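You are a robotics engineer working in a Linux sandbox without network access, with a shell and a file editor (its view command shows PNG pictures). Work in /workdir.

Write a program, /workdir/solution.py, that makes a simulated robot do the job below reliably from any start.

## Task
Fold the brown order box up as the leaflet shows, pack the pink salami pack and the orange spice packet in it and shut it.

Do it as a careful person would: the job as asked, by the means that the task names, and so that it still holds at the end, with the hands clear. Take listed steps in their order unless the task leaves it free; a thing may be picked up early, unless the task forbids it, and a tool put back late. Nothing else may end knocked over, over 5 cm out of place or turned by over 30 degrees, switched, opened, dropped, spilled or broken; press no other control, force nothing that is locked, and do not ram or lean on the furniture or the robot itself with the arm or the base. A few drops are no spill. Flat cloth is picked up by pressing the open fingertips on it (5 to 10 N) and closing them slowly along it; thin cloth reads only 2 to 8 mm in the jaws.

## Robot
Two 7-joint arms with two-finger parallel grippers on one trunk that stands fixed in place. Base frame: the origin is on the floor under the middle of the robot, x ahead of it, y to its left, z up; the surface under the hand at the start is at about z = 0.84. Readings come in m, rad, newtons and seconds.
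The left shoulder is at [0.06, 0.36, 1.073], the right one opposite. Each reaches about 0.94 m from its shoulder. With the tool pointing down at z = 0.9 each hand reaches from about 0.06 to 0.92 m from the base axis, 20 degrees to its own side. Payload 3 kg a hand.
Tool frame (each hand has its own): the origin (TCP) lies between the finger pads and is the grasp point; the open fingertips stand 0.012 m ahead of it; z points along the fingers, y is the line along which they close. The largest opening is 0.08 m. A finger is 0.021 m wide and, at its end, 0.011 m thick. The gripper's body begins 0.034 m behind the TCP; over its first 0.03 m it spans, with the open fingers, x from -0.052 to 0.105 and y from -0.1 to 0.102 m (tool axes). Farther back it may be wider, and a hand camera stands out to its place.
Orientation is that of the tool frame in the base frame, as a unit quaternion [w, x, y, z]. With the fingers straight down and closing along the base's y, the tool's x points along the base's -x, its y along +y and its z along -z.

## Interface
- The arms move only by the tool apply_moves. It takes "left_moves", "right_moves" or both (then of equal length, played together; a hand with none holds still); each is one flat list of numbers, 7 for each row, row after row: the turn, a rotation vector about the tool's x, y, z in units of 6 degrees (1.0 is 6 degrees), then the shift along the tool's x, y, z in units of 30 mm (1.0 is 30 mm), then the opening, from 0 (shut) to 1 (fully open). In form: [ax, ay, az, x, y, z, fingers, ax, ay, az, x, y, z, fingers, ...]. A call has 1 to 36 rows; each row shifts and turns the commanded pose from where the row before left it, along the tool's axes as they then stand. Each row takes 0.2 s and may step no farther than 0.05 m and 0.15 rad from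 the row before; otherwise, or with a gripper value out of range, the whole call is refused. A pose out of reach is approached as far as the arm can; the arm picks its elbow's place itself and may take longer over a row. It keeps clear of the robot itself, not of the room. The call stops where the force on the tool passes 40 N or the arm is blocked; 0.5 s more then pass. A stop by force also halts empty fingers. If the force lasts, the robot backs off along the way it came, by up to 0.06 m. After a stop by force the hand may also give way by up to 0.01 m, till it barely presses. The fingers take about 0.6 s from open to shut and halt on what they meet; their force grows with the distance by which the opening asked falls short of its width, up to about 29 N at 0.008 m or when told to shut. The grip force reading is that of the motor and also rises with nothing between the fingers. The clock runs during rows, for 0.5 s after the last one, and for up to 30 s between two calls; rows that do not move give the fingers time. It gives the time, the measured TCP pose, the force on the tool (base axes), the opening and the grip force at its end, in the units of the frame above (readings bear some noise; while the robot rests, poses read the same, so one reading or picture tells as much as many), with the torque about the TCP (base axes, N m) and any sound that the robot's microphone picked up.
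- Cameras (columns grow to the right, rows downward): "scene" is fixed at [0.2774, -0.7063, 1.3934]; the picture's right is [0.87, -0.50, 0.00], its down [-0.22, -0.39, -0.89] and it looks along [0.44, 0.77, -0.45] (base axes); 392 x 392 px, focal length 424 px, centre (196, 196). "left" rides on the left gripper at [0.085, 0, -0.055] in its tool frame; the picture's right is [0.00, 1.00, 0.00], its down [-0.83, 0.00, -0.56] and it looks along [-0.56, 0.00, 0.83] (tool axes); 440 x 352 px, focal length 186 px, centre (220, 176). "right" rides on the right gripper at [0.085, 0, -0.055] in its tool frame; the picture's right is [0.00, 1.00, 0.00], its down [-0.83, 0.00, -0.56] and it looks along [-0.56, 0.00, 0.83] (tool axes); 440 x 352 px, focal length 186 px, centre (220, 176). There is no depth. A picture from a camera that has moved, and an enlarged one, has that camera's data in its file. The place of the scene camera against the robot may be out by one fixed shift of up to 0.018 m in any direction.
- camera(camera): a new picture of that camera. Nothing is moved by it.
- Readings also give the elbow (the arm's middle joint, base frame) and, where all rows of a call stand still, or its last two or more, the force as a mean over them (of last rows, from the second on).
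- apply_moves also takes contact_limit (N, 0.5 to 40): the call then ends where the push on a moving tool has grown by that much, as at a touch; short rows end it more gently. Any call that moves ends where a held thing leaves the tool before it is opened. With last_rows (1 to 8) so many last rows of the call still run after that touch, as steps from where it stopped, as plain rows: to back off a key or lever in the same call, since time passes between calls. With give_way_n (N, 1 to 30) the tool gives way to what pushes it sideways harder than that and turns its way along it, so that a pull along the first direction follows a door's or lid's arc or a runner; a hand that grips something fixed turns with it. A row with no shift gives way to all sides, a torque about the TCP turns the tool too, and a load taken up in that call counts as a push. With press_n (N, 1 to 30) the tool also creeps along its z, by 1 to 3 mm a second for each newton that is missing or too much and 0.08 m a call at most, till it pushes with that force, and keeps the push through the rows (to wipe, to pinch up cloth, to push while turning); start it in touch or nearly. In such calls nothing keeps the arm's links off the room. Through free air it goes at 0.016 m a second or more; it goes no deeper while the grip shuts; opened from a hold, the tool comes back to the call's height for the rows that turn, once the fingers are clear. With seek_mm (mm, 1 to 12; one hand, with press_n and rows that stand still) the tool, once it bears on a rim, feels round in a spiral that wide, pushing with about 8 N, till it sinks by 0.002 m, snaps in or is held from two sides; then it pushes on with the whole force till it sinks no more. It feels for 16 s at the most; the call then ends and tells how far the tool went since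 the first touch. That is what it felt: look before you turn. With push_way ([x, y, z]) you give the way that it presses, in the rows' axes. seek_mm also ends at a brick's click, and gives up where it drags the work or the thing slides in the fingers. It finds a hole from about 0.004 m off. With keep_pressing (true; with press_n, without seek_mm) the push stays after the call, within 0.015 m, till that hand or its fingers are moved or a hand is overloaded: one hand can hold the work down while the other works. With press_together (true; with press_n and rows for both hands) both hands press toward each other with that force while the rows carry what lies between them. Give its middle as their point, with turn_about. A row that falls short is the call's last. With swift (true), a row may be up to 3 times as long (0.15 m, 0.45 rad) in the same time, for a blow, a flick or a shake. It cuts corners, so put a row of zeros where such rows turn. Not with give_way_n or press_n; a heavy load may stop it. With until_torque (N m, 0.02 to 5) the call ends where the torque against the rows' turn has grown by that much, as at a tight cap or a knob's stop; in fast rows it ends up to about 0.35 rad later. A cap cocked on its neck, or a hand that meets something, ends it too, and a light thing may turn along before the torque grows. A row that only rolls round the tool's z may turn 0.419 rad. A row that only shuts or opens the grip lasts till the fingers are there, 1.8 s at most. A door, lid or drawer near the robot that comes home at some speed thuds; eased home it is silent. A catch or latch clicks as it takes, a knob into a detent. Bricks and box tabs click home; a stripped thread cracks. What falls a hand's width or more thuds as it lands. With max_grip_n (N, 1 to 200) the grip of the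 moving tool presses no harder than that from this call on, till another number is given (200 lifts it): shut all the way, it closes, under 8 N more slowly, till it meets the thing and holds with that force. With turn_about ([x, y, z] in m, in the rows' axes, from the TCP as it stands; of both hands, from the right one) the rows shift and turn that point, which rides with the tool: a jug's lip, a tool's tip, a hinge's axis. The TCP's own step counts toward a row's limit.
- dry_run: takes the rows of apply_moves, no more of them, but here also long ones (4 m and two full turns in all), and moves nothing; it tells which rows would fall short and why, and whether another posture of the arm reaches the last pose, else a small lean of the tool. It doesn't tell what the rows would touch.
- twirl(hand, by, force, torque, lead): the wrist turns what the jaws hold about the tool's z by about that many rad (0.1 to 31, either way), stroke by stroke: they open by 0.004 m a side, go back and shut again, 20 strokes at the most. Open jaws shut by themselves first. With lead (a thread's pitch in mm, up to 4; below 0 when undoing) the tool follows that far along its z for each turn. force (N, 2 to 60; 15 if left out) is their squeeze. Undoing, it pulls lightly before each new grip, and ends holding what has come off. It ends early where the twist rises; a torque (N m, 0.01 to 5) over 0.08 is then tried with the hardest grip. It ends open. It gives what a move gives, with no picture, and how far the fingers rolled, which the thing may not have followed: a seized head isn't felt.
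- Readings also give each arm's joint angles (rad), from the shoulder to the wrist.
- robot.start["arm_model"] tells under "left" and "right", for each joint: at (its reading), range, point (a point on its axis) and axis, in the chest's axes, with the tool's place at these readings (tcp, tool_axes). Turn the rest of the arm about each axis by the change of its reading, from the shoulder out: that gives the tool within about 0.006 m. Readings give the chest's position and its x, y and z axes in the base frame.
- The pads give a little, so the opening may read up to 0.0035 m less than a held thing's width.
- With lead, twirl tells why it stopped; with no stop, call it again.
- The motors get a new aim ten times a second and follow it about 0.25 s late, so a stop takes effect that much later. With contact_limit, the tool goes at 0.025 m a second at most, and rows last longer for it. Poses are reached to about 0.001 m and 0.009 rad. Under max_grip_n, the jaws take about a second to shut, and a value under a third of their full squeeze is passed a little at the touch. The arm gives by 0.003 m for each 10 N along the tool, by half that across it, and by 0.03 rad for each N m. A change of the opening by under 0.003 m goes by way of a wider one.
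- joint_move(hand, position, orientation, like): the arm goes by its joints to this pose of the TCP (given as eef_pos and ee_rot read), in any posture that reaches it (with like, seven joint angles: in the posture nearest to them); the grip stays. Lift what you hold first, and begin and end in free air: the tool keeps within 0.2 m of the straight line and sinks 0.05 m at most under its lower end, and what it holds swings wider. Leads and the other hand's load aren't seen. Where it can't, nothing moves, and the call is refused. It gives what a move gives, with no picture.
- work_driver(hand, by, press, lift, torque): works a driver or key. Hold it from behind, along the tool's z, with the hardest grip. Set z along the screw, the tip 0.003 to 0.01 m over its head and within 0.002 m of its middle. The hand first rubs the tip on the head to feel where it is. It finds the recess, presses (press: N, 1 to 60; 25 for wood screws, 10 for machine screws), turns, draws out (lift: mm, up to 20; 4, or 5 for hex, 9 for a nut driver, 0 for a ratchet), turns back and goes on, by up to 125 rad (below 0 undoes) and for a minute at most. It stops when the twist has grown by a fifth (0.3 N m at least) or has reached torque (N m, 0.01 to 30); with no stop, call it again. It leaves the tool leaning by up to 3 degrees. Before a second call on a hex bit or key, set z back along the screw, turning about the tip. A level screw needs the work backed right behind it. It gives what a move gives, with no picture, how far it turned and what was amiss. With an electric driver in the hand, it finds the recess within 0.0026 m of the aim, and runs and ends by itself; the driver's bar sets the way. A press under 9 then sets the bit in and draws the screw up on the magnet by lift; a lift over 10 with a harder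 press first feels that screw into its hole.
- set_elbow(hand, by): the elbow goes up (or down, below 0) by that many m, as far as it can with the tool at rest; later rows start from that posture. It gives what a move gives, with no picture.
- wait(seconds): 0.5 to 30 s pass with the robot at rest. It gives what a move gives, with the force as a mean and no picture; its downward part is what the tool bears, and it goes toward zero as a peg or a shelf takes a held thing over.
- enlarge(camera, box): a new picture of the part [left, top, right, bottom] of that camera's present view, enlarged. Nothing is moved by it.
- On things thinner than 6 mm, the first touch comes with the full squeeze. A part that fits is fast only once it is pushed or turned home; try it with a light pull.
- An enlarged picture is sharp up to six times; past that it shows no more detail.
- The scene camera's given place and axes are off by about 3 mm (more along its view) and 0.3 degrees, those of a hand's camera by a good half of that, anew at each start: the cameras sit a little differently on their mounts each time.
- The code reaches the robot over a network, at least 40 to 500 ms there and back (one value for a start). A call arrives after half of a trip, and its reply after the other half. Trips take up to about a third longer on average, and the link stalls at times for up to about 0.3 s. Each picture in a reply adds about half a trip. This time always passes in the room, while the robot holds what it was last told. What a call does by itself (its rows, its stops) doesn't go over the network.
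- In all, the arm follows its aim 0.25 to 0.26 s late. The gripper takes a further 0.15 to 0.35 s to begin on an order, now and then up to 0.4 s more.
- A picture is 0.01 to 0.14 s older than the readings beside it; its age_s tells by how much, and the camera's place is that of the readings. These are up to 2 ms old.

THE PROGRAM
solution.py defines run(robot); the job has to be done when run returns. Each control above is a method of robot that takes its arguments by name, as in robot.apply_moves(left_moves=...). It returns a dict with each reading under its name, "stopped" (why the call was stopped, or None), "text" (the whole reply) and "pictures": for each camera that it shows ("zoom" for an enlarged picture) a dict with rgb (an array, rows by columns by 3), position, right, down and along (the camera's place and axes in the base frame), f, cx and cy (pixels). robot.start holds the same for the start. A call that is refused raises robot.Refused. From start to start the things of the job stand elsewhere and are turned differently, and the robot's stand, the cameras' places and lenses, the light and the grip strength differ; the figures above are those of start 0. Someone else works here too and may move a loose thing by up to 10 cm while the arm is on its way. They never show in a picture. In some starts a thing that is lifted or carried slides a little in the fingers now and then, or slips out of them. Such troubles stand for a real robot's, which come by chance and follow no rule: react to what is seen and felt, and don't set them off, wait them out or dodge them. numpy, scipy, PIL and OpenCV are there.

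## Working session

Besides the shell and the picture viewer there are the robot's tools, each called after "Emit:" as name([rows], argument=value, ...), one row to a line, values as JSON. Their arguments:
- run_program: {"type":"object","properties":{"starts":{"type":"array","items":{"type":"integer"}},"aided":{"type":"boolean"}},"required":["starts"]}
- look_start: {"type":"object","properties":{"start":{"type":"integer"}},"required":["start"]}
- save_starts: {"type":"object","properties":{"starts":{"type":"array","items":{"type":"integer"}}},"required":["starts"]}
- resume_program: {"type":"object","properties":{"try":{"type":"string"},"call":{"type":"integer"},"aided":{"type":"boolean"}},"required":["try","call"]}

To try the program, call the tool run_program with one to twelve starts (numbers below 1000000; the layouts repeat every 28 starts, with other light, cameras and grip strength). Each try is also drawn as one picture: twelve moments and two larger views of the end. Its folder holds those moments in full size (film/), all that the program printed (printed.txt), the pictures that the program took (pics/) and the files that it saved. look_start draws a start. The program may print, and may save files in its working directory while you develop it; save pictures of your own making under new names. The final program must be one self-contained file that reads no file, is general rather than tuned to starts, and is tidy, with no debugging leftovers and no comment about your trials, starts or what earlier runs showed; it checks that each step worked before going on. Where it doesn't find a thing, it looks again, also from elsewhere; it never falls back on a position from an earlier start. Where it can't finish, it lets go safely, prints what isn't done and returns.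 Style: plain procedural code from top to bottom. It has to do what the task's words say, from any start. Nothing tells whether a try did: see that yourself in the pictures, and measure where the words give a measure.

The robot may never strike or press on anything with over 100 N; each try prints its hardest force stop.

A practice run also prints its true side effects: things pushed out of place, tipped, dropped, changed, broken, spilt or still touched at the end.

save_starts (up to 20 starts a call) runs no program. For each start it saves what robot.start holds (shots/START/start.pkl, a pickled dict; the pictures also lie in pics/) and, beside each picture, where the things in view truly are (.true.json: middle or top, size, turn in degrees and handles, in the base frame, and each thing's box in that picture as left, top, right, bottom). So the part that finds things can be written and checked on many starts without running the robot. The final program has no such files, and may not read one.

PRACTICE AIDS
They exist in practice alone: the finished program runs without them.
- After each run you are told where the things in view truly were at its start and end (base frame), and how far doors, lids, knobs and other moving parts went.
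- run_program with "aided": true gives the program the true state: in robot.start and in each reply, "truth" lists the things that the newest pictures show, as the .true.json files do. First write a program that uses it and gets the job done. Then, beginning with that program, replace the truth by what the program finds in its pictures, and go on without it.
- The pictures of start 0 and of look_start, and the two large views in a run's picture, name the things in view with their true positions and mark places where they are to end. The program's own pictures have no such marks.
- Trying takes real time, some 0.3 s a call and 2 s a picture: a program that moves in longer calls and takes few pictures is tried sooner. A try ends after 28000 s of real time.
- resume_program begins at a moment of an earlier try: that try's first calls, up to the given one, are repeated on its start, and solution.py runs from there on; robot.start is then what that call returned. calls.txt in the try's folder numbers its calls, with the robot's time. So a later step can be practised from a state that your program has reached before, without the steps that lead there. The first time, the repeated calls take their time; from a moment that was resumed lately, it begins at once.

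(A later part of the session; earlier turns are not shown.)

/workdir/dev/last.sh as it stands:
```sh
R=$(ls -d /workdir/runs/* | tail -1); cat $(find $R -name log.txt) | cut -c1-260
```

```bash
cd /workdir; ls; ls dev; cat dev/lib0.py
```

```text
__pycache__
dev
pics
runs
shots
solution.py
start0
tmp
arm.py
chk.py
e.py
e2.py
e_back.py
e_ear.py
e_roll.py
last.sh
lay.py
lib0.py
mk.sh
mont.py
rect.py
steps.py
t.py
top.py
import numpy as np, cv2, time, pickle
from scipy.spatial.transform import Rotation as Rot
np.set_printoptions(precision=1, suppress=True, linewidth=200)
class Halt(Exception): pass
S = {}; TR={}
B = dict(c=np.array([0,0,0.84]),R=np.eye(3))
PIV={'front wall':(0,-46.4),'back wall':(0,46.4),'left outer wall':(-88.3,0),'right outer wall':(88.3,0)}
def Rz(a): return Rot.from_euler('z',a,degrees=True).as_matrix()
def Ry(a): return Rot.from_euler('y',a,degrees=True).as_matrix()
def Rx(a): return Rot.from_euler('x',a,degrees=True).as_matrix()
DOWN=np.array([[-1.,0,0],[0,1,0],[0,0,-1]])
def note(r):
    for h in ('left','right'):
        if h+'_eef_pos' in r:
            q=r[h+'_ee_rot']
            S[h]=dict(p=np.array(r[h+'_eef_pos']),R=Rot.from_quat([q[1],q[2],q[3],q[0]]).as_matrix(),w=r[h+'_gripper_width'],f=np.array(r.get(h+'_mean force',r[h+'_ft_force'])),g=S.get(h,{}).get('g',r[h+'_gripper_width']/0.08),q=r[h+'_joint angles'],gf=r[h+'_grasp_force'])
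    if 'truth' in r:
        tt=r['truth']
        tt=tt['things'] if isinstance(tt,dict) else tt
        for t in TR.values(): t['old']=True
        for t in tt: TR[t['name'].replace('brown order box ','')]=t
    S['r']=r
    return r
def true_frame(setit=True):
    b=TR['brown order box']; c=np.array(b['centre']); a=b['yaw']
    P=[];Q=[]
    for n,l in PIV.items():
        if n in TR and not TR[n].get('old'): P.append(l);Q.append(TR[n]['pivot'][:2])
    if len(P):
        Q=np.array(Q)-(np.array(P)/1000)@Rz(a)[:2,:2].T
        c[:2]=(Q.sum(0)+c[:2])/(len(P)+1)
    c[2]=0.84
    if setit: B['c']=c;B['R']=Rz(a)
    return c,a
def W(u,v,z): return B['c']+B['R']@np.array([u,v,z])/1000
def L(p): return (p-B['c'])@B['R']*1000
SH=lambda n:''.join(w[0] for w in n.split()).upper() if n not in('left wall top','right wall top') else n[0].upper()+'WT'
def angs():
    s=' '.join(f"{SH(n)}={t['now']:.0f}" for n,t in sorted(TR.items()) if 'now' in t and not t.get('old') and abs(t['now'])>0.6)
    b=TR.get('brown order box')
    if b and not b.get('old'): s+=f" | box {L(np.array(b['centre']))} yaw {b['yaw']} tilt {b.get('tilt')}"
    return s
def log(*a):
    with open('log.txt','a') as f: print(*a,file=f)
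def tip(h): return S[h]['p']+S[h]['R'][:,2]*0.012
def show(tag,hs=('left','right')):
    r=S['r']
    ex=[l for l in r['text'].split('\n') if not l.startswith(('left_','right_','chest','clock','taken')) and 'joints allow' not in l]
    log(f"{tag} t={r.get('clock')}",*[f"{h[0].upper()} tip{L(tip(h))} F{(S[h]['f']@B['R']).round(1)} w{S[h]['w']*1000:.1f}" for h in hs],'|',angs())
def pose(u,v,z,Rl,g,off=(0,0,12)):
    """tool point off (mm, tool axes) at box place u,v,z; Rl tool axes in the box frame"""
    R=B['R']@Rl
    return (W(u,v,z)-R@np.array(off)/1000,R,g)
def line(a,b,step=0.03,turn=0.12,n=None):
    rv=Rot.from_matrix(a[1].T@b[1]).as_rotvec()
    if n is None: n=int(max(1,np.ceil(np.linalg.norm(b[0]-a[0])/step),np.ceil(np.linalg.norm(rv)/turn)))
    return [(a[0]+(b[0]-a[0])*k/n,a[1]@Rot.from_rotvec(rv*k/n).as_matrix(),b[2]) for k in range(1,n+1)]
C={}
def meas(h): return (S[h]['p'],S[h]['R'],S[h]['g'])
def here(h): return C.get(h) or meas(h)
def path(h,ways,**k):
    out=[];a=here(h)
    for b in ways: out+=line(a,b,**k);a=b
    return out
def rows(a,ps):
    out=[]
    for b in ps:
        out+=list(Rot.from_matrix(a[1].T@b[1]).as_rotvec()/np.radians(6))+list(a[1].T@(b[0]-a[0])/0.03)+[min(1,max(0,b[2]))];a=b
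    return [float(x) for x in out]
def play(robot,left=None,right=None,**k):
    P={h:path(h,p,step=0.048,turn=0.145) for h,p in (('left',left),('right',right)) if p}
    n=max(len(p) for p in P.values())
    for p in P.values(): p+=[p[-1]]*(n-len(p))
    for i in range(0,n,36):
        r=robot.apply_moves(**{h+'_moves':rows(here(h) if i==0 else p[i-1],p[i:i+36]) for h,p in P.items()},**k)
        for h,p in P.items(): S[h]['g']=p[i:i+36][-1][2]
        note(r)
        ex=[l for l in r['text'].split('\n') if not l.startswith(('left_','right_','chest','clock','taken')) and 'force on the tool changed' not in l and 'times;' not in l and 'stops so far' not in l and 'joints allow' not in l and l.strip()]
        if ex: log('   !!',[e[:110] for e in ex])
        for h,p in P.items():
            C[h]=p[i:i+36][-1]
            if r['stopped'] or 'out of reach' in r['text']: C[h]=meas(h)
            elif 'press_n' in k:
                m=meas(h); C[h]=(m[0]-S[h]['f']*np.array([.15,.15,.3])/1000,C[h][1],m[2])
        if r['stopped'] and 'contact_limit' not in k: show('STOP'); raise Halt
        if r['stopped']: break
    return r
def go(robot,h,*ways,step=0.03,turn=0.12,n=None,**k):
    return play(robot,**{h:path(h,ways,step=step,turn=turn,n=n)},**k)
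def shift(h,du,dv,dz,g=None):
    return (here(h)[0]+B['R']@np.array([du,dv,dz])/1000,here(h)[1],S[h]['g'] if g is None else g)
def look(robot,c='scene'): return note(robot.camera(camera=c))
def zoom(robot,c,p,half=0.15):
    pic=LAST.get(c) if c=='scene' else None
    if pic is None: pic=LAST[c]=robot.camera(camera=c)['pictures'][c]
    d=p-pic['position'];z=d@pic['along'];x=pic['cx']+pic['f']*(d@pic['right'])/z;y=pic['cy']+pic['f']*(d@pic['down'])/z;s=pic['f']*half/z
    H,Wd=pic['rgb'].shape[:2]
    return note(robot.enlarge(camera=c,box=[int(max(0,x-s)),int(max(0,y-s)),int(min(Wd,x+s)),int(min(H,y+s))]))
LAST={}
def tool(az,lean=0,side=0):
    """fingers down, camera side toward azimuth az (box frame); lean: hand tips toward the camera side (deg); side: tips about tool x"""
    return Rz(az)@np.diag([1.,-1,-1])@Ry(-lean)@Rx(side) if True else None
def Fb(h): return S[h]['f']@B['R']
def still(robot,t=0.5): return note(robot.wait(seconds=t))
def press(robot,h,force,n=6):
    """keep pressing straight down"""
    R=here(h)[1]
    r=robot.apply_moves(**{h+'_moves':[0,0,0,0,0,0,S[h]['g']]*n},press_n=force,push_way=[float(x) for x in R.T@[0,0,-1]],keep_pressing=True)
    note(r);m=meas(h);C[h]=(m[0]-np.array([0,0,force*.00046]),R,m[2]);return r
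def hold(robot,h,u,v,Rl,g,off,force=22,z=3):
    """press tool point off on the card"""
    go(robot,h,pose(u,v,z+3,Rl,g,off),step=0.02)
    press(robot,h,force,8)
    show('hold '+h,[h])
def err(h,ps): return ((S[h]['p']-ps[0])@B['R']*1000).round(1),np.degrees(Rot.from_matrix(ps[1].T@S[h]['R']).as_rotvec()).round(1)
def exact(robot,h,ps,**k):
    go(robot,h,ps,**k)
    for i in range(3):
        log('   err',*err(h,ps))
        if np.linalg.norm(S[h]['p']-ps[0])<0.0004: break
        C[h]=meas(h);go(robot,h,ps)
def pt(h,off): return L(S[h]['p']+S[h]['R']@np.array(off)/1000)
def R2(a): return np.array([[np.cos(a),-np.sin(a)],[np.sin(a),np.cos(a)]])
SHOULDER={'left':np.array([.06,.36]),'right':np.array([.06,-.36])}
HALF=[(12,-107.5),(85,-107.5),(102,-103.5),(127.5,-88.5),(127.5,-48),(149,-48),(216,-41.5),(216,41.5),(149,48),(127.5,48),(127.5,88.5),(102,103.5),(100,117),(128,147),(128,172),(77,190),(72,197),(72,232),(66,245),(52,251)]
OUT=np.array(HALF+[(-u,v) for u,v in HALF[::-1]],float)
COM=np.array([0,50.]);RHO=120.
PUSH=[(s*u,v,s*a,b) for s in(1,-1) for u,v,a,b in [(40,251,0,-1),(72,222,-1,0),(128,160,-1,0),(108,179,-.33,-.94),(127.5,-72,-1,0),(65,-107.5,0,1),(216,-22,-1,0),(216,22,-1,0),(198,42,0,-1),(198,-42,0,1),(155,44,0,-1),(155,-44,0,1)]]+[(0,251,0,-1)]
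def pushed(c,a,k,s):
    """blank pose after pushing edge place k by s mm"""
    p=np.array(PUSH[k][:2])-COM;n=np.array(PUSH[k][2:],float);m=p[0]*n[1]-p[1]*n[0]
    t=s/(1+m*m/RHO**2);w=t*m/RHO**2
    com=c+R2(a)@COM+R2(a+w/2)@n*t*np.sinc(w/2/np.pi)
    return com-R2(a+w)@COM,a+w
def plan_push(c,a,cg,ag,bad):
    cost=lambda c,a:np.sum((c+R2(a)@COM-cg-R2(ag)@COM)**2)+(RHO*(a-ag))**2*1.5+bad(c,a)
    best=(cost(c,a)*0.9,None,0)
    for k in range(len(PUSH)):
        for s in (6,12,20,30,45,60,80,100,125,150):
            c2,a2=pushed(c,a,k,s)
            if max(np.linalg.norm(x+R2(y)@(np.array(PUSH[k][:2])-20*np.array(PUSH[k][2:]))-SHOULDER['left']*1000) for x,y in((c,a),(c2,a2)))>790 or abs(a2-a)>0.6 or bad(c2,a2)>bad(c,a)+300: break
            best=min(best,(cost(c2,a2),k,s),key=lambda b:b[0])
    return best[1:]
def do_push(robot,k,s,z=0.6):
    c,a=B['c'][:2]*1000,np.arctan2(B['R'][1,0],B['R'][0,0]);Rw=Rz(180)@np.diag([1.,-1,-1])
    def at(s,gap,z):
        c2,a2=pushed(c,a,k,s);n=R2(a2)@PUSH[k][2:];p=c2+R2(a2)@PUSH[k][:2]-n*(gap+9*abs(n[0])+14*abs(n[1]))
        return (np.r_[p/1000,0.84+(z+12)/1000],Rw,0)
    go(robot,'left',at(0,8,40),step=0.045); go(robot,'left',at(0,8,6),at(0,8,z),step=0.02)
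    play(robot,left=[at(0,0,z)]+[at(x,0,z) for x in np.linspace(0,s,int(s/12)+2)[1:]]+[at(s,0,z),at(s,6,z),at(s,8,40)])
    return pushed(c,a,k,s)
def arrange(robot,cg,ag,edge,tray):
    def bad(c,a):
        P=c+OUT@R2(a).T
        return 100*max(0,135-np.linalg.norm(P-tray,axis=1).min())**2+100*max(0,edge+60-(c+R2(a)@COM)[0])**2
    for i in range(14):
        look(robot);true_frame();c,a=B['c'][:2]*1000,np.arctan2(B['R'][1,0],B['R'][0,0])
        log('blank',c,np.degrees(a))
        if np.linalg.norm(c-cg)<9 and abs(a-ag)<0.07: break
        k,s=plan_push(c,a,cg,ag,bad)
        if k is None: break
        c2,a2=do_push(robot,k,s); log('  push',PUSH[k],s,'expect',c2,round(np.degrees(a2)))
def cs(a): return np.cos(np.radians(a)),np.sin(np.radians(a))
def pplay(robot,h,ps,force,way):
    """rows with a steady push along way (box frame)"""
    return play(robot,**{h:ps},press_n=force,push_way=[float(x) for x in here(h)[1].T@B['R']@way])
def about(ps,piv,axis,a):
    """pose turned about a line of the box frame"""
    r=Rot.from_rotvec(B['R']@np.array(axis,float)*np.radians(a)).as_matrix();p=W(*piv)
    return (p+r@(ps[0]-p),r@ps[1],ps[2])
def grip(robot,h,g,**k):
    a=here(h);return play(robot,**{h:[(a[0],a[1],g)]},**k)
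def A(n):
    for k,t in TR.items():
        if 'now' in t and SH(k)==n: return t['now']
def side_poses(s):
    """named paths for side s (-1 left, +1 right), with the card angles expected"""
    n='L' if s<0 else 'R'; out=90-90*s; O={}
    def ysign(T,d): return 1 if T[:,1]@d>0 else -1
    # back ear: hand turns with the ear
    T=tool(out,lean=33); sy=ysign(T,[0,1,0])
    p0=pose(s*110,49,27,T,0.3,(0,12*sy,10))
    O['hook']=[(about(p0,(s*84.9,46.4,0),(0,0,-s),e),{n+'BE':e}) for e in (0,20,40,60,75)]
    T=tool(-90,lean=25); sy=ysign(T,[-s,0,0])
    O['stroke']=[(pose(s*a,36,30,T,0,(-9,14*sy,12)),{n+'BE':e}) for a,e in ((135,36),(100,36),(87,90),(62,155))]
    T=tool(-90); sy=ysign(T,[-s,0,0])
    O['front']=[(pose(s*a,v,27,T,0,(9,14*sy,12)),{n+'BE':87,n+'FE':e}) for a,v,e in ((103,-72,0),(103,-34,65),(62,-34,155))]
    e={n+'BE':87,n+'FE':87}
    O['lift']=[(pose(s*a,-22,z,T,0,(0,14*sy,12)),{**e,n+'WT':f,n+'IW':f,n+'OW':o}) for a,z,f,o in ((217,1,0,0),(200,45,16,8))]
    O['roll']=[(pose(s*a,-5,z,T,g,(0,(g*40+k)*sy,12)),{**e,n+'WT':f,n+'IW':f,n+'OW':o}) for a,z,g,k,f,o in ((155,90,.6,14,12,45),(82,112,.6,14,8,90),(52,66,.5,0,45,90),(62,25,.4,0,75,90),(80,25,.12,0,90,90))]
    return O
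def front_pose(s,a,lean=30,u=58):
    c,si=cs(a);return pose(s*u,-46.4-48*c,1.5+48*si,Rx(90-a)@tool(90-90*s,lean=lean),0,(0,0,0))
def quat(R): q=Rot.from_matrix(R).as_quat(); return [float(q[3]),*map(float,q[:3])]
def jmove(robot,h,ps,like):
    r=note(robot.joint_move(hand=h,position=[float(x) for x in ps[0]],orientation=quat(ps[1]),like=[float(x) for x in like])); C[h]=meas(h); log('   jmove',S[h]['q'],r['stopped']); return r
def back_off(ps,d,dz=0,g=None): return (ps[0]-ps[1][:,2]*d/1000+[0,0,dz/1000],ps[1],ps[2] if g is None else g)
def fpose(s,a,g=0,r=50,up=0):
    c,si=cs(a);return pose(s*62,-46.4-r*c,1.5+up+r*si,Rx(90-a)@tool(90-90*s,lean=35),g,(0,0,0))

def run(robot):
    try: note(robot.start); main(robot)
    except Halt: look(robot); show('halted')
```

```bash
cd /workdir; cat dev/steps.py; echo ------; cat dev/e.py; echo -----; cat dev/e_back.py
```

```text
def qs(h): log('   q',h,np.round(S[h]['q'],2).tolist(),'elbow',np.round(S['r'].get(h+'_elbow',[0]),2).tolist())
def ysign(T,d): return 1 if T[:,1]@d>0 else -1
def chain_pose(bw,l,tf,g,u=-45,deep=12,up=0,pitch=0):
    p=np.array([46.4,1.5+up])+61*np.array(cs(bw))+89.7*np.array(cs(bw+l))+(54-deep)*np.array(cs(bw+l+tf))
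    return pose(u,p[0],p[1],Rx(bw+l+tf+pitch-90)@tool(180),g,(0,0,0))
def front_pose(s,a,lean,g=0,r=50,up=0,u=62):
    c,si=cs(a);return pose(s*u,-46.4-r*c,1.5+up+r*si,Rx(90-a)@tool(90-90*s,lean=lean),g,(0,0,0))
def front_wall(robot):
    p=front_pose(1,0,0,.5)
    jmove(robot,'right',back_off(p,70,120),[.91,.74,.26,2.08,-2.06,1.57,1.19])
    go(robot,'right',back_off(p,70),step=.04); go(robot,'right',p,step=0.015); grip(robot,'right',0); look(robot); show('pinched',['right']); qs('right')
    play(robot,right=[front_pose(1,a,0) for a in list(np.linspace(0,104,19)[1:])+[96,88]]); look(robot); show('up',['right']); qs('right')
    B['c']=B['c']+[.025,0,0]; go(robot,'right',front_pose(1,88,0,up=.5),step=0.015); look(robot); true_frame(); show('carried',['right'])
    p=front_pose(-1,88,30,.4)
    go(robot,'left',back_off(p,60,60),back_off(p,50),step=.04); go(robot,'left',p,step=.015); grip(robot,'left',0); look(robot); show('both'); qs('left')
    grip(robot,'right',.6); press(robot,'left',12,8); go(robot,'right',back_off(here('right'),50),shift('right',90,-20,100)); look(robot); true_frame(); show('held')
def back_ear(robot,s,h,bw):
    def corner(e,b,yaw,lean,gap=0,g=1):
        T=tool(-90+s*yaw,lean=lean); out=42.6*cs(e)[1]
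        return pose(s*(84.9+42.6*cs(e)[0]),46.4+42*cs(b)[0]-out*cs(b)[1],1.5+42*cs(b)[1]+out*cs(b)[0],T,g,(3,(14+40*g+gap)*ysign(T,[-s,0,0]),4))
    p=corner(0,bw,45,28,10)
    go(robot,h,back_off(p,70,30),back_off(p,40),step=0.04); go(robot,h,p,step=0.015); look(robot); show('at ear',[h]); qs(h)
    top=max(bw,76)
    for w in ((0,bw,45,28,-2),(12,top,42,28,-2),(30,top,25,25,-2),(55,(top+bw)/2,5,18,0)):
        go(robot,h,corner(*w),step=0.006,turn=.08); look(robot); show(' corner %d'%w[0],[h])
    T=tool(-90,lean=15); tl=cs(bw)[0]/cs(bw)[1]
    St=lambda a,d,z=46:pose(s*a,44.9+z*tl-d,z,T,.8,(-9,(32+14)*ysign(T,[-s,0,0]),12))
    for a,d in ((92,14),(75,11),(60,10),(92,10)):
        go(robot,h,St(a,d),step=0.008); look(robot); show(' stroke %d'%a,[h])
    go(robot,h,St(105,10),back_off(St(105,10),60),step=0.02); qs(h)
def front_ear(robot,s,h,fw):
    T=tool(-90); dv=-36*cs(fw)[0]
    Fr=lambda a,v,z=36:pose(s*a,v+dv,z,T,.6,(9,(24+14)*ysign(T,[-s,0,0]),12))
    go(robot,h,Fr(102,-76,100),Fr(102,-76),step=0.03); look(robot); show('at front ear',[h])
    for a,v in ((102,-36),(62,-36),(92,-36)):
        go(robot,h,Fr(a,v),step=0.008); look(robot); show(' front %d'%a,[h])
    go(robot,h,Fr(110,-36),Fr(130,-30,70)); look(robot); show('ears done'); qs(h)
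def side_lift(robot,s,h):
    T=tool(-90); sy=ysign(T,[-s,0,0]); off=(0,14*sy,12)
    P=lambda a,z,g=0:pose(s*a,-24,z,T,g,(0,(14+40*g)*sy,12))
    go(robot,h,P(224,40),step=.04); go(robot,h,P(224,6)); exact(robot,h,P(224,.7))
    go(robot,h,P(208,.7),contact_limit=1.5,step=0.002); a=s*pt(h,off)[0]; show('edge %.1f'%a)
    n=np.array([-s,0,0.]); pplay(robot,h,[here(h)]*4,6,n)
    arc=lambda t:np.array([s*(152+64*cs(t)[0]),0,64*cs(t)[1]+min(9,t*.45)])
    for a0,a in ((0,12),(12,28),(28,45)):
        p=here(h); pplay(robot,h,[(p[0]+B['R']@(arc(t)-arc(a0))/1000,p[1],0) for t in np.linspace(a0,a,7)[1:]],6,Ry(-s*(a0+5))@n); look(robot); show('  %d'%a,[h])
    p=here(h); play(robot,**{h:[(p[0]+B['R']@(arc(t)-arc(45))/1000,p[1],0) for t in (38,30,22)]}); go(robot,h,shift(h,s*15,0,0)); look(robot); show('let go',[h])
def side_raise(robot,s,h):
    T=Ry(s*20)@tool(-90); sy=ysign(T,[s,0,0])
    Q=lambda a,z,g=1:pose(s*a,-22,z,T,g,(0,40*g*sy,12))
    go(robot,h,Q(232,60),Q(230,7),Q(214,7),step=.02); look(robot); show('behind',[h])
    arc=[Q(88.3+r*cs(t)[0]-4,r*cs(t)[1]-11,np.interp(t,(40,90),(1,.5))) for t in np.arange(10,91,4) for r in [np.interp(t,(8,30),(128,123))]]
    play(robot,**{h:arc[:8]}); look(robot); show('  40',[h])
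    play(robot,**{h:arc[8:]}); look(robot); show('  90',[h])
    over=[Q(88+48*cs(t)[0],63+48*cs(t)[1],.5) for t in range(100,171,10)]
    play(robot,**{h:over[:4]}); look(robot); show('  130',[h])
    play(robot,**{h:over[4:]}); look(robot); show('  170',[h])
    go(robot,h,Q(52,92,.5),Q(100,102,.5),Q(160,100,.5),step=.012); look(robot); show('let go',[h])
VS=-15
def side_roll(robot,s,h):
    T=tool(-90,lean=10); sy=ysign(T,[-s,0,0]); n='L' if s<0 else 'R'
    I=lambda a,z,g=.8:pose(s*a,VS,z,T,g,(0,40*g*sy,12))
    go(robot,h,back_off(here(h),0,40),I(190,135),I(190,94),step=.03)
    go(robot,h,*[I(*w) for w in ((150,94,.8),(110,97,.8),(75,92,.8),(63,78,.8),(61,60,.8),(61,60,.6),(61,58,.4),(61,52,.4))],step=.008); look(robot); show(' roll',[h])
    go(robot,h,I(62,40,.38),I(64,28,.35),I(68,26,.3),step=.006); look(robot); show(' down',[h])
    go(robot,h,pose(s*85,VS,26,T,0),n=5,max_grip_n=200); look(robot); show('squeezed'); log(S[h]['gf']); qs(h)
def back_up(robot,G):
    C['left']=meas('left'); go(robot,'left',shift('left',0,0,0)); grip(robot,'left',.6); look(robot); show('L open')
    go(robot,'left',back_off(here('left'),50),shift('left',-60,0,190),step=.04); look(robot); show('L up',['left'])
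    T=tool(180,lean=20); sy=ysign(T,[0,1,0])
    Q=lambda a,r=204,g=.6,d=0:pose(-45,46.4+r*cs(a)[0]+d,1.5+r*cs(a)[1],T,g,(0,40*g*sy,0))
    go(robot,'left',Q(75,260),Q(54,240,d=0),Q(54,204,d=22),step=.04); look(robot); show('behind',['left']); qs('left')
    for a0,a in ((54,70),(70,85),(85,90),(90,93)):
        play(robot,left=[Q(t,203) for t in np.linspace(a0,a,7)]); look(robot); show('  %d'%a,['left'])
def click(robot,s,h):
    T=tool(-90,lean=10)
    play(robot,**{h:[here(h)]*4},max_grip_n=5); look(robot); show('eased',[h])
    for f in (12,20,30):
        pplay(robot,h,[here(h)]*7,f,[0,0,-1]); look(robot); show('press %d'%f,[h])
def front_over(robot):
    H=tool(180,lean=25)
    go(robot,'left',pose(-135,0,90,H,.8),pose(-135,0,30,H,.8),step=.04); hold(robot,'left',-135,0,H,.8,(9,0,12),24); qs('left')
    play(robot,right=[front_pose(1,a,0) for a in (80,72,64,58)]); grip(robot,'right',.5); go(robot,'right',back_off(here('right'),40)); look(robot); show('released',['right']); qs('right')
    T=tool(-90); P=lambda a,r=50,d=0:pose(25,-46.4-r*cs(a)[0]-1.5*cs(a)[1]-d,1.5+r*cs(a)[1]-1.5*cs(a)[0],T,0,(-9,0,12))
    go(robot,'right',shift('right',0,0,40),P(75,120,30),P(52,50,20),step=.03); look(robot); show('before',['right']); qs('right')
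    for a0,a in ((52,100),(100,130),(130,140),(140,150),(150,158),(158,166),(166,130),(130,80)):
        play(robot,right=[P(t) for t in np.linspace(a0,a,int(abs(a-a0)/5)+3)]); look(robot); show('  %d'%a,['right'])
    go(robot,'right',P(75,50,10),P(85,120,10)); look(robot); show('off')
------
def main(robot):
    look(robot); true_frame()
    S['left']['g']=.7; S['right']['g']=0; show('start')
    front_over(robot)
-----
def chain_pose(bw,l,tf,g,u=-45,deep=12,up=0,pitch=0):
    p=np.array([46.4,1.5+up])+61*np.array(cs(bw))+89.7*np.array(cs(bw+l))+(54-deep)*np.array(cs(bw+l+tf))
    return pose(u,p[0],p[1],Rx(bw+l+tf+pitch-90)@tool(180),g,(0,0,0))
def back_wall(robot):
    n=np.array([.33,-.944,0]); E=np.array([-100,181.8,0])
    T=tool(199); sy=1 if (T[:,1]@n)>0 else -1; off=(0,14*sy,12)
    P=lambda d,z,a=0:pose(E[0]+n[0]*d,46.4+(E[1]-46.4)*cs(a)[0]+n[1]*d,z+(E[1]-46.4)*cs(a)[1],T,0,off)
    go(robot,'left',P(-8,60),step=0.045)
    H=tool(-90,lean=25)
    go(robot,'right',pose(60,-20,120,H,0),pose(-30,0,40,H,0),step=0.045)
    hold(robot,'right',-30,0,H,0,(9,0,12),24)
    go(robot,'left',P(-8,6),step=0.02); exact(robot,'left',P(-8,.7))
    go(robot,'left',P(6,.7),contact_limit=2,step=0.002); d=(pt('left',off)-E)@n; show('edge %.1f'%d)
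    pplay(robot,'left',[here('left')]*5,8,n)
    for a0,a in ((0,14),(14,42)):
        q=here('left')[0]-P(0,0,a0)[0]
        pplay(robot,'left',[(P(0,0,t)[0]+q,)+P(0,0,t)[1:] for t in np.linspace(a0,a,13)[1:]],8,Rx(a0+5)@n); look(robot); show('  %d'%a,['left'])
    q=here('left')[0]-P(0,0,42)[0]
    play(robot,left=[(P(0,0,t)[0]+q*(t/42),)+P(0,0,t)[1:] for t in np.linspace(42,14,9)[1:]]+[P(-4,0,12),P(-10,0,12),P(-25,20,12),P(-30,50,12)]); look(robot); show('let go')
    go(robot,'right',pose(-30,0,14,H,0,(9,0,12)),pose(60,0,14,H,0,(9,0,12))); hold(robot,'right',60,0,H,0,(9,0,12),24)
    T=Rx(-20)@tool(180); sy=1 if (T[:,1]@[0,1,0])>0 else -1
    Q=lambda a,r=204,g=1:pose(-45,46.4+r*cs(a)[0],r*cs(a)[1],T,g,(0,40*g*sy,0))
    go(robot,'left',Q(25,235),Q(12,216),Q(4.5,210)); show('behind',['left'])
    play(robot,left=[Q(t) for t in np.arange(4.5,45,3)]); look(robot); show('  45',['left'])
    play(robot,left=[Q(t,204,np.interp(t,(50,75),(1,.3))) for t in np.arange(48,85,4)]); look(robot); show('  84',['left'])
    go(robot,'left',Q(88,195,.3),n=2); look(robot); show('deep',['left'])
    go(robot,'left',chain_pose(90,12,4,.3,deep=9),n=5); look(robot); show('aligned',['left'])
    grip(robot,'left',0); look(robot); show('pinched')
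    go(robot,'right',shift('right',0,-10,15),shift('right',90,-40,50),shift('right',200,-80,130),step=0.04); look(robot); show('R away')
    for a0,a,f in ((90,110,(12,10)),(110,130,(10,6)),(130,148,(5,0)),(148,120,(3,0)),(120,81,(3,0))):
        play(robot,left=[chain_pose(t,*f,0,deep=9,up=1) for t in np.linspace(a0,a,int(abs(a-a0)/5)+2)[1:]]); look(robot); show('  %d'%a,['left'])
    c0,a0=B['c'].copy(),np.degrees(np.arctan2(B['R'][1,0],B['R'][0,0])); ps=[]
    for t in np.linspace(0,1,12)[1:]:
        B['c']=c0+(np.array([.553,.18,.84])-c0)*t; B['R']=Rz(a0+(-90-a0)*t); ps.append(chain_pose(81,3,0,0,deep=9,up=1))
    play(robot,left=ps); look(robot); show('dragged',['left'])
    grip(robot,'left',.7); go(robot,'left',chain_pose(81,3,0,.7,deep=-40),shift('left',-200,-40,70)); look(robot); show('released',[])
def run(robot):
    note(robot.start); look(robot); true_frame()
    back_wall(robot)
```

Emit:
resume_program(try="039_start14", call=72, aided=true)

```text
start 14: the program ran to its end; ended at 124 s after 28 calls; force stops 0; side effects: order left side is still touched; picture: runs/044_start14/film.png
truly, at the start (base frame, m): brown order box middle [0.607, 0.181, 0.841], turned -86.0 degrees; pink salami pack middle [0.621, -0.201, 0.853], turned -22.0 degrees; brown order box inside top [0.611, 0.181, 0.843], turned -86.0 degrees; orange spice packet middle [0.662, -0.13, 0.852], turned -31.0 degrees; small steel tray middle [0.639, -0.165, 0.846], turned -26.0 degrees; brown order box right inner wall middle [0.619, -0.004, 0.841], turned to -0.0 degrees (shut 90.0, open 0.0); brown order box right wall top middle [0.617, 0.028, 0.841], turned to -0.0 degrees (shut 90.0, open 0.0); brown order box right front ear middle [0.539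, 0.071, 0.841], turned to -0.0 degrees (shut 90.0, open 0.0); brown order box left front ear middle [0.525, 0.281, 0.841], turned to -0.0 degrees (shut 90.0, open 0.0); brown order box right outer wall middle [0.615, 0.062, 0.841], turned to -0.0 degrees (shut 90.0, open 0.0); brown order box left outer wall middle [0.599, 0.3, 0.841], turned to -0.0 degrees (shut 90.0, open 0.0); brown order box front wall middle [0.531, 0.176, 0.841], turned to 0.0 degrees (shut 90.0, open 0.0); brown order box left wall top middle [0.597, 0.334, 0.841], turned to -0.0 degrees (shut 90.0, open 0.0); brown order box left inner wall middle [0.595, 0.366, 0.841], turned to -0.0 degrees (shut 90.0, open 0.0); brown order box right back ear middle [0.689, 0.081, 0.841], turned to 0.0 degrees (shut 90.0, open 0.0); brown order box left back ear middle [0.676, 0.291, 0.841], turned to 0.0 degrees (shut 90.0, open 0.0)
truly, at the end (base frame, m): brown order box middle [0.581, 0.175, 0.842], turned -88.0 degrees; pink salami pack middle [0.621, -0.201, 0.853], turned -22.0 degrees; brown order box inside top [0.585, 0.176, 0.843], turned -88.0 degrees; orange spice packet middle [0.662, -0.13, 0.852], turned -31.0 degrees; brown order box left outer wall middle [0.577, 0.294, 0.841], turned to -0.1 degrees (shut 90.0, open 0.0); brown order box left wall top middle [0.576, 0.328, 0.841], turned to 1.2 degrees (shut 90.0, open 0.0); brown order box left inner wall middle [0.575, 0.361, 0.842], turned to -0.0 degrees (shut 90.0, open 0.0); brown order box left front ear middle [0.525, 0.278, 0.87], turned to -10.6 degrees (shut 90.0, open 0.0); brown order box left back ear middle [0.638, 0.282, 0.867], turned to -1.1 degrees (shut 90.0, open 0.0); brown order box front wall middle [0.531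, 0.174, 0.872], turned to 84.2 degrees (shut 90.0, open 0.0); brown order box right front ear middle [0.531, 0.069, 0.87], turned to -10.3 degrees (shut 90.0, open 0.0); brown order box left lid wing middle [0.672, 0.277, 0.935], turned to -0.3 degrees (shut 90.0, open 0.0); brown order box back wall middle [0.642, 0.177, 0.869], turned to 61.7 degrees (shut 90.0, open 0.0); brown order box right outer wall middle [0.585, 0.057, 0.842], turned to 0.7 degrees (shut 90.0, open 0.0); brown order box lid middle [0.676, 0.178, 0.936], turned to 2.7 degrees (shut 90.0, open 0.0); brown order box right back ear middle [0.645, 0.072, 0.867], turned to -1.1 degrees (shut 90.0, open 0.0)
truly, parts that move: brown order box right inner wall turns from 90 (shut) to 0 (open) degrees: -0 at the start, -0 to -0 on the way, -0 at the end; brown order box right wall top turns from 90 (shut) to 0 (open) degrees: -0 at the start, -0 to -0 on the way, 0 at the end; brown order box right front ear turns from 90 (shut) to 0 (open) degrees: -0 at the start, -22.1 to 0.4 on the way, -10.3 at the end; brown order box left front ear turns from 90 (shut) to 0 (open) degrees: -0 at the start, -23.4 to 0.7 on the way, -10.6 at the end; brown order box right outer wall turns from 90 (shut) to 0 (open) degrees: -0 at the start, -0 to 0.7 on the way, 0.7 at the end; brown order box left outer wall turns from 90 (shut) to 0 (open) degrees: -0 at the start, -0.1 to 0.1 on the way, -0.1 at the end; brown order box front wall turns from 90 (shut) to 0 (open) degrees: 0 at the start, -0.4 to 148 on the way, 84.2 at the end; brown order box left wall top turns from 90 (shut) to 0 (open) degrees: -0 at the start, -0 to 1.2 on the way, 1.2 at the end
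```

```bash
cd /workdir; sh dev/last.sh
```

```text
start t=None L tip[-249.4    9.9  254.3] F[ 0.7  0.6 -0.4] w56.2 R tip[ 62.  -48.3  39.6] F[ 0.4 -2.8  6.3] w2.3 | BW=64 FW=88 LBE=-1 L=3 RBE=-1 | box [0.2 0.2 2. ] yaw -90.0 tilt 0
hold left t=96.0 L tip[-130.     0.7    6.8] F[-2.3 -6.1 20.2] w64.4 | BW=62 FW=87 LBE=-1 LWT=1 RBE=-1 | box [0.2 1.2 2. ] yaw -90.0 tilt 0
   q left [-0.27, 0.31, 0.29, 2.31, 0.62, 0.63, -2.09] elbow [0.23, 0.38, 1.35]
released t=None R tip[ 61.2 -88.8  66.6] F[-0.4  0.8  0.3] w40.4 | BW=62 FW=48 LBE=-1 LFE=1 LWT=1 RBE=-1 | box [0.2 2.2 2. ] yaw -90.0 tilt 0
   q right [0.26, 0.47, 0.69, 2.04, -1.24, 0.74, 0.24] elbow [0]
before t=None R tip[  23.5 -107.1   38.1] F[-0.9 -0.4 -0.3] w0.2 | BW=62 FW=48 LBE=-1 LFE=1 LWT=1 L=3 | box [0.2 2.2 2. ] yaw -90.0 tilt 0
   q right [0.33, 0.65, 0.64, 1.78, -0.48, 0.88, 1.2] elbow [0]
  100 t=None R tip[ 24.  -49.1  49.2] F[-0.1 -3.   1.1] w0.2 | BW=62 FW=96 LBE=-1 LFE=-6 LWT=1 RBE=-1 | box [0.2 4.2 1. ] yaw -89.0 tilt 0
  130 t=None R tip[ 24.  -24.8  40.6] F[-0.1 -2.3  1.2] w0.2 | BW=62 FW=127 LBE=-1 LFE=-14 LWT=1 L=3 RBE=-1 | box [0.2 4.2 1. ] yaw -89.0 tilt 0
  140 t=None R tip[ 23.5 -18.3  35. ] F[ 1.1 -3.2  4.4] w0.2 | BW=62 FW=137 LBE=-1 LFE=-16 LWT=1 L=3 RBE=-1 RFE=-2 | box [0.2 4.2 1. ] yaw -89.0 tilt 0
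  150 t=None R tip[ 23.2 -14.8  32.7] F[ 5.2 -7.4 11.1] w0.2 | BW=62 FW=140 LBE=-1 LFE=-17 LWT=1 L=3 RBE=-1 RFE=-7 ROW=1 | box [0.2 6.2 1. ] yaw -89.0 tilt 0
  158 t=None R tip[ 22.8 -11.3  31.5] F[  8.3 -12.3  21.9] w0.2 | BW=62 FW=142 LBE=-1 LFE=-17 LWT=1 L=3 RBE=-1 RFE=-11 ROW=1 | box [0.2 8.2 1. ] yaw -88.0 tilt 0
  166 t=None R tip[22.9 -8.1 27.5] F[  7.1 -11.3  25.3] w0.2 | BW=62 FW=148 LBE=-1 LFE=-23 LWT=1 L=3 RBE=-1 RFE=-22 ROW=1 | box [0.2 8.2 1. ] yaw -88.0 tilt 0
  130 t=None R tip[ 24.2 -24.1  39.7] F[ 0.5 -1.2  1. ] w0.2 | BW=62 FW=124 LBE=-1 LFE=-13 LWT=1 L=3 RBE=-1 RFE=-10 ROW=1 | box [0.2 8.2 2. ] yaw -88.0 tilt 0
  80 t=None R tip[ 23.5 -64.5  49.7] F[ 0.2 -0.6  1.1] w0.2 | BW=62 FW=84 LBE=-1 LFE=-11 LWT=1 RBE=-1 RFE=-10 ROW=1 | box [0.2 8.2 2. ] yaw -88.0 tilt 0
   !! ['right hand out of reach, approached as far as the arm can: row 3 (row 3: the arm would meet the other arm; sho']
off t=None L tip[-130.6    3.3    6.6] F[-0.7 -1.  23.3] w64.4 R tip[ 23.4 -77.9  87.4] F[ 0.9 -0.8  0.1] w0.2 | BW=62 FW=84 LBE=-1 LFE=-11 LWT=1 L=3 RBE=-1 RFE=-10 ROW=1 | box [0.2 8.2 2. ] yaw -88.0 tilt 0
```

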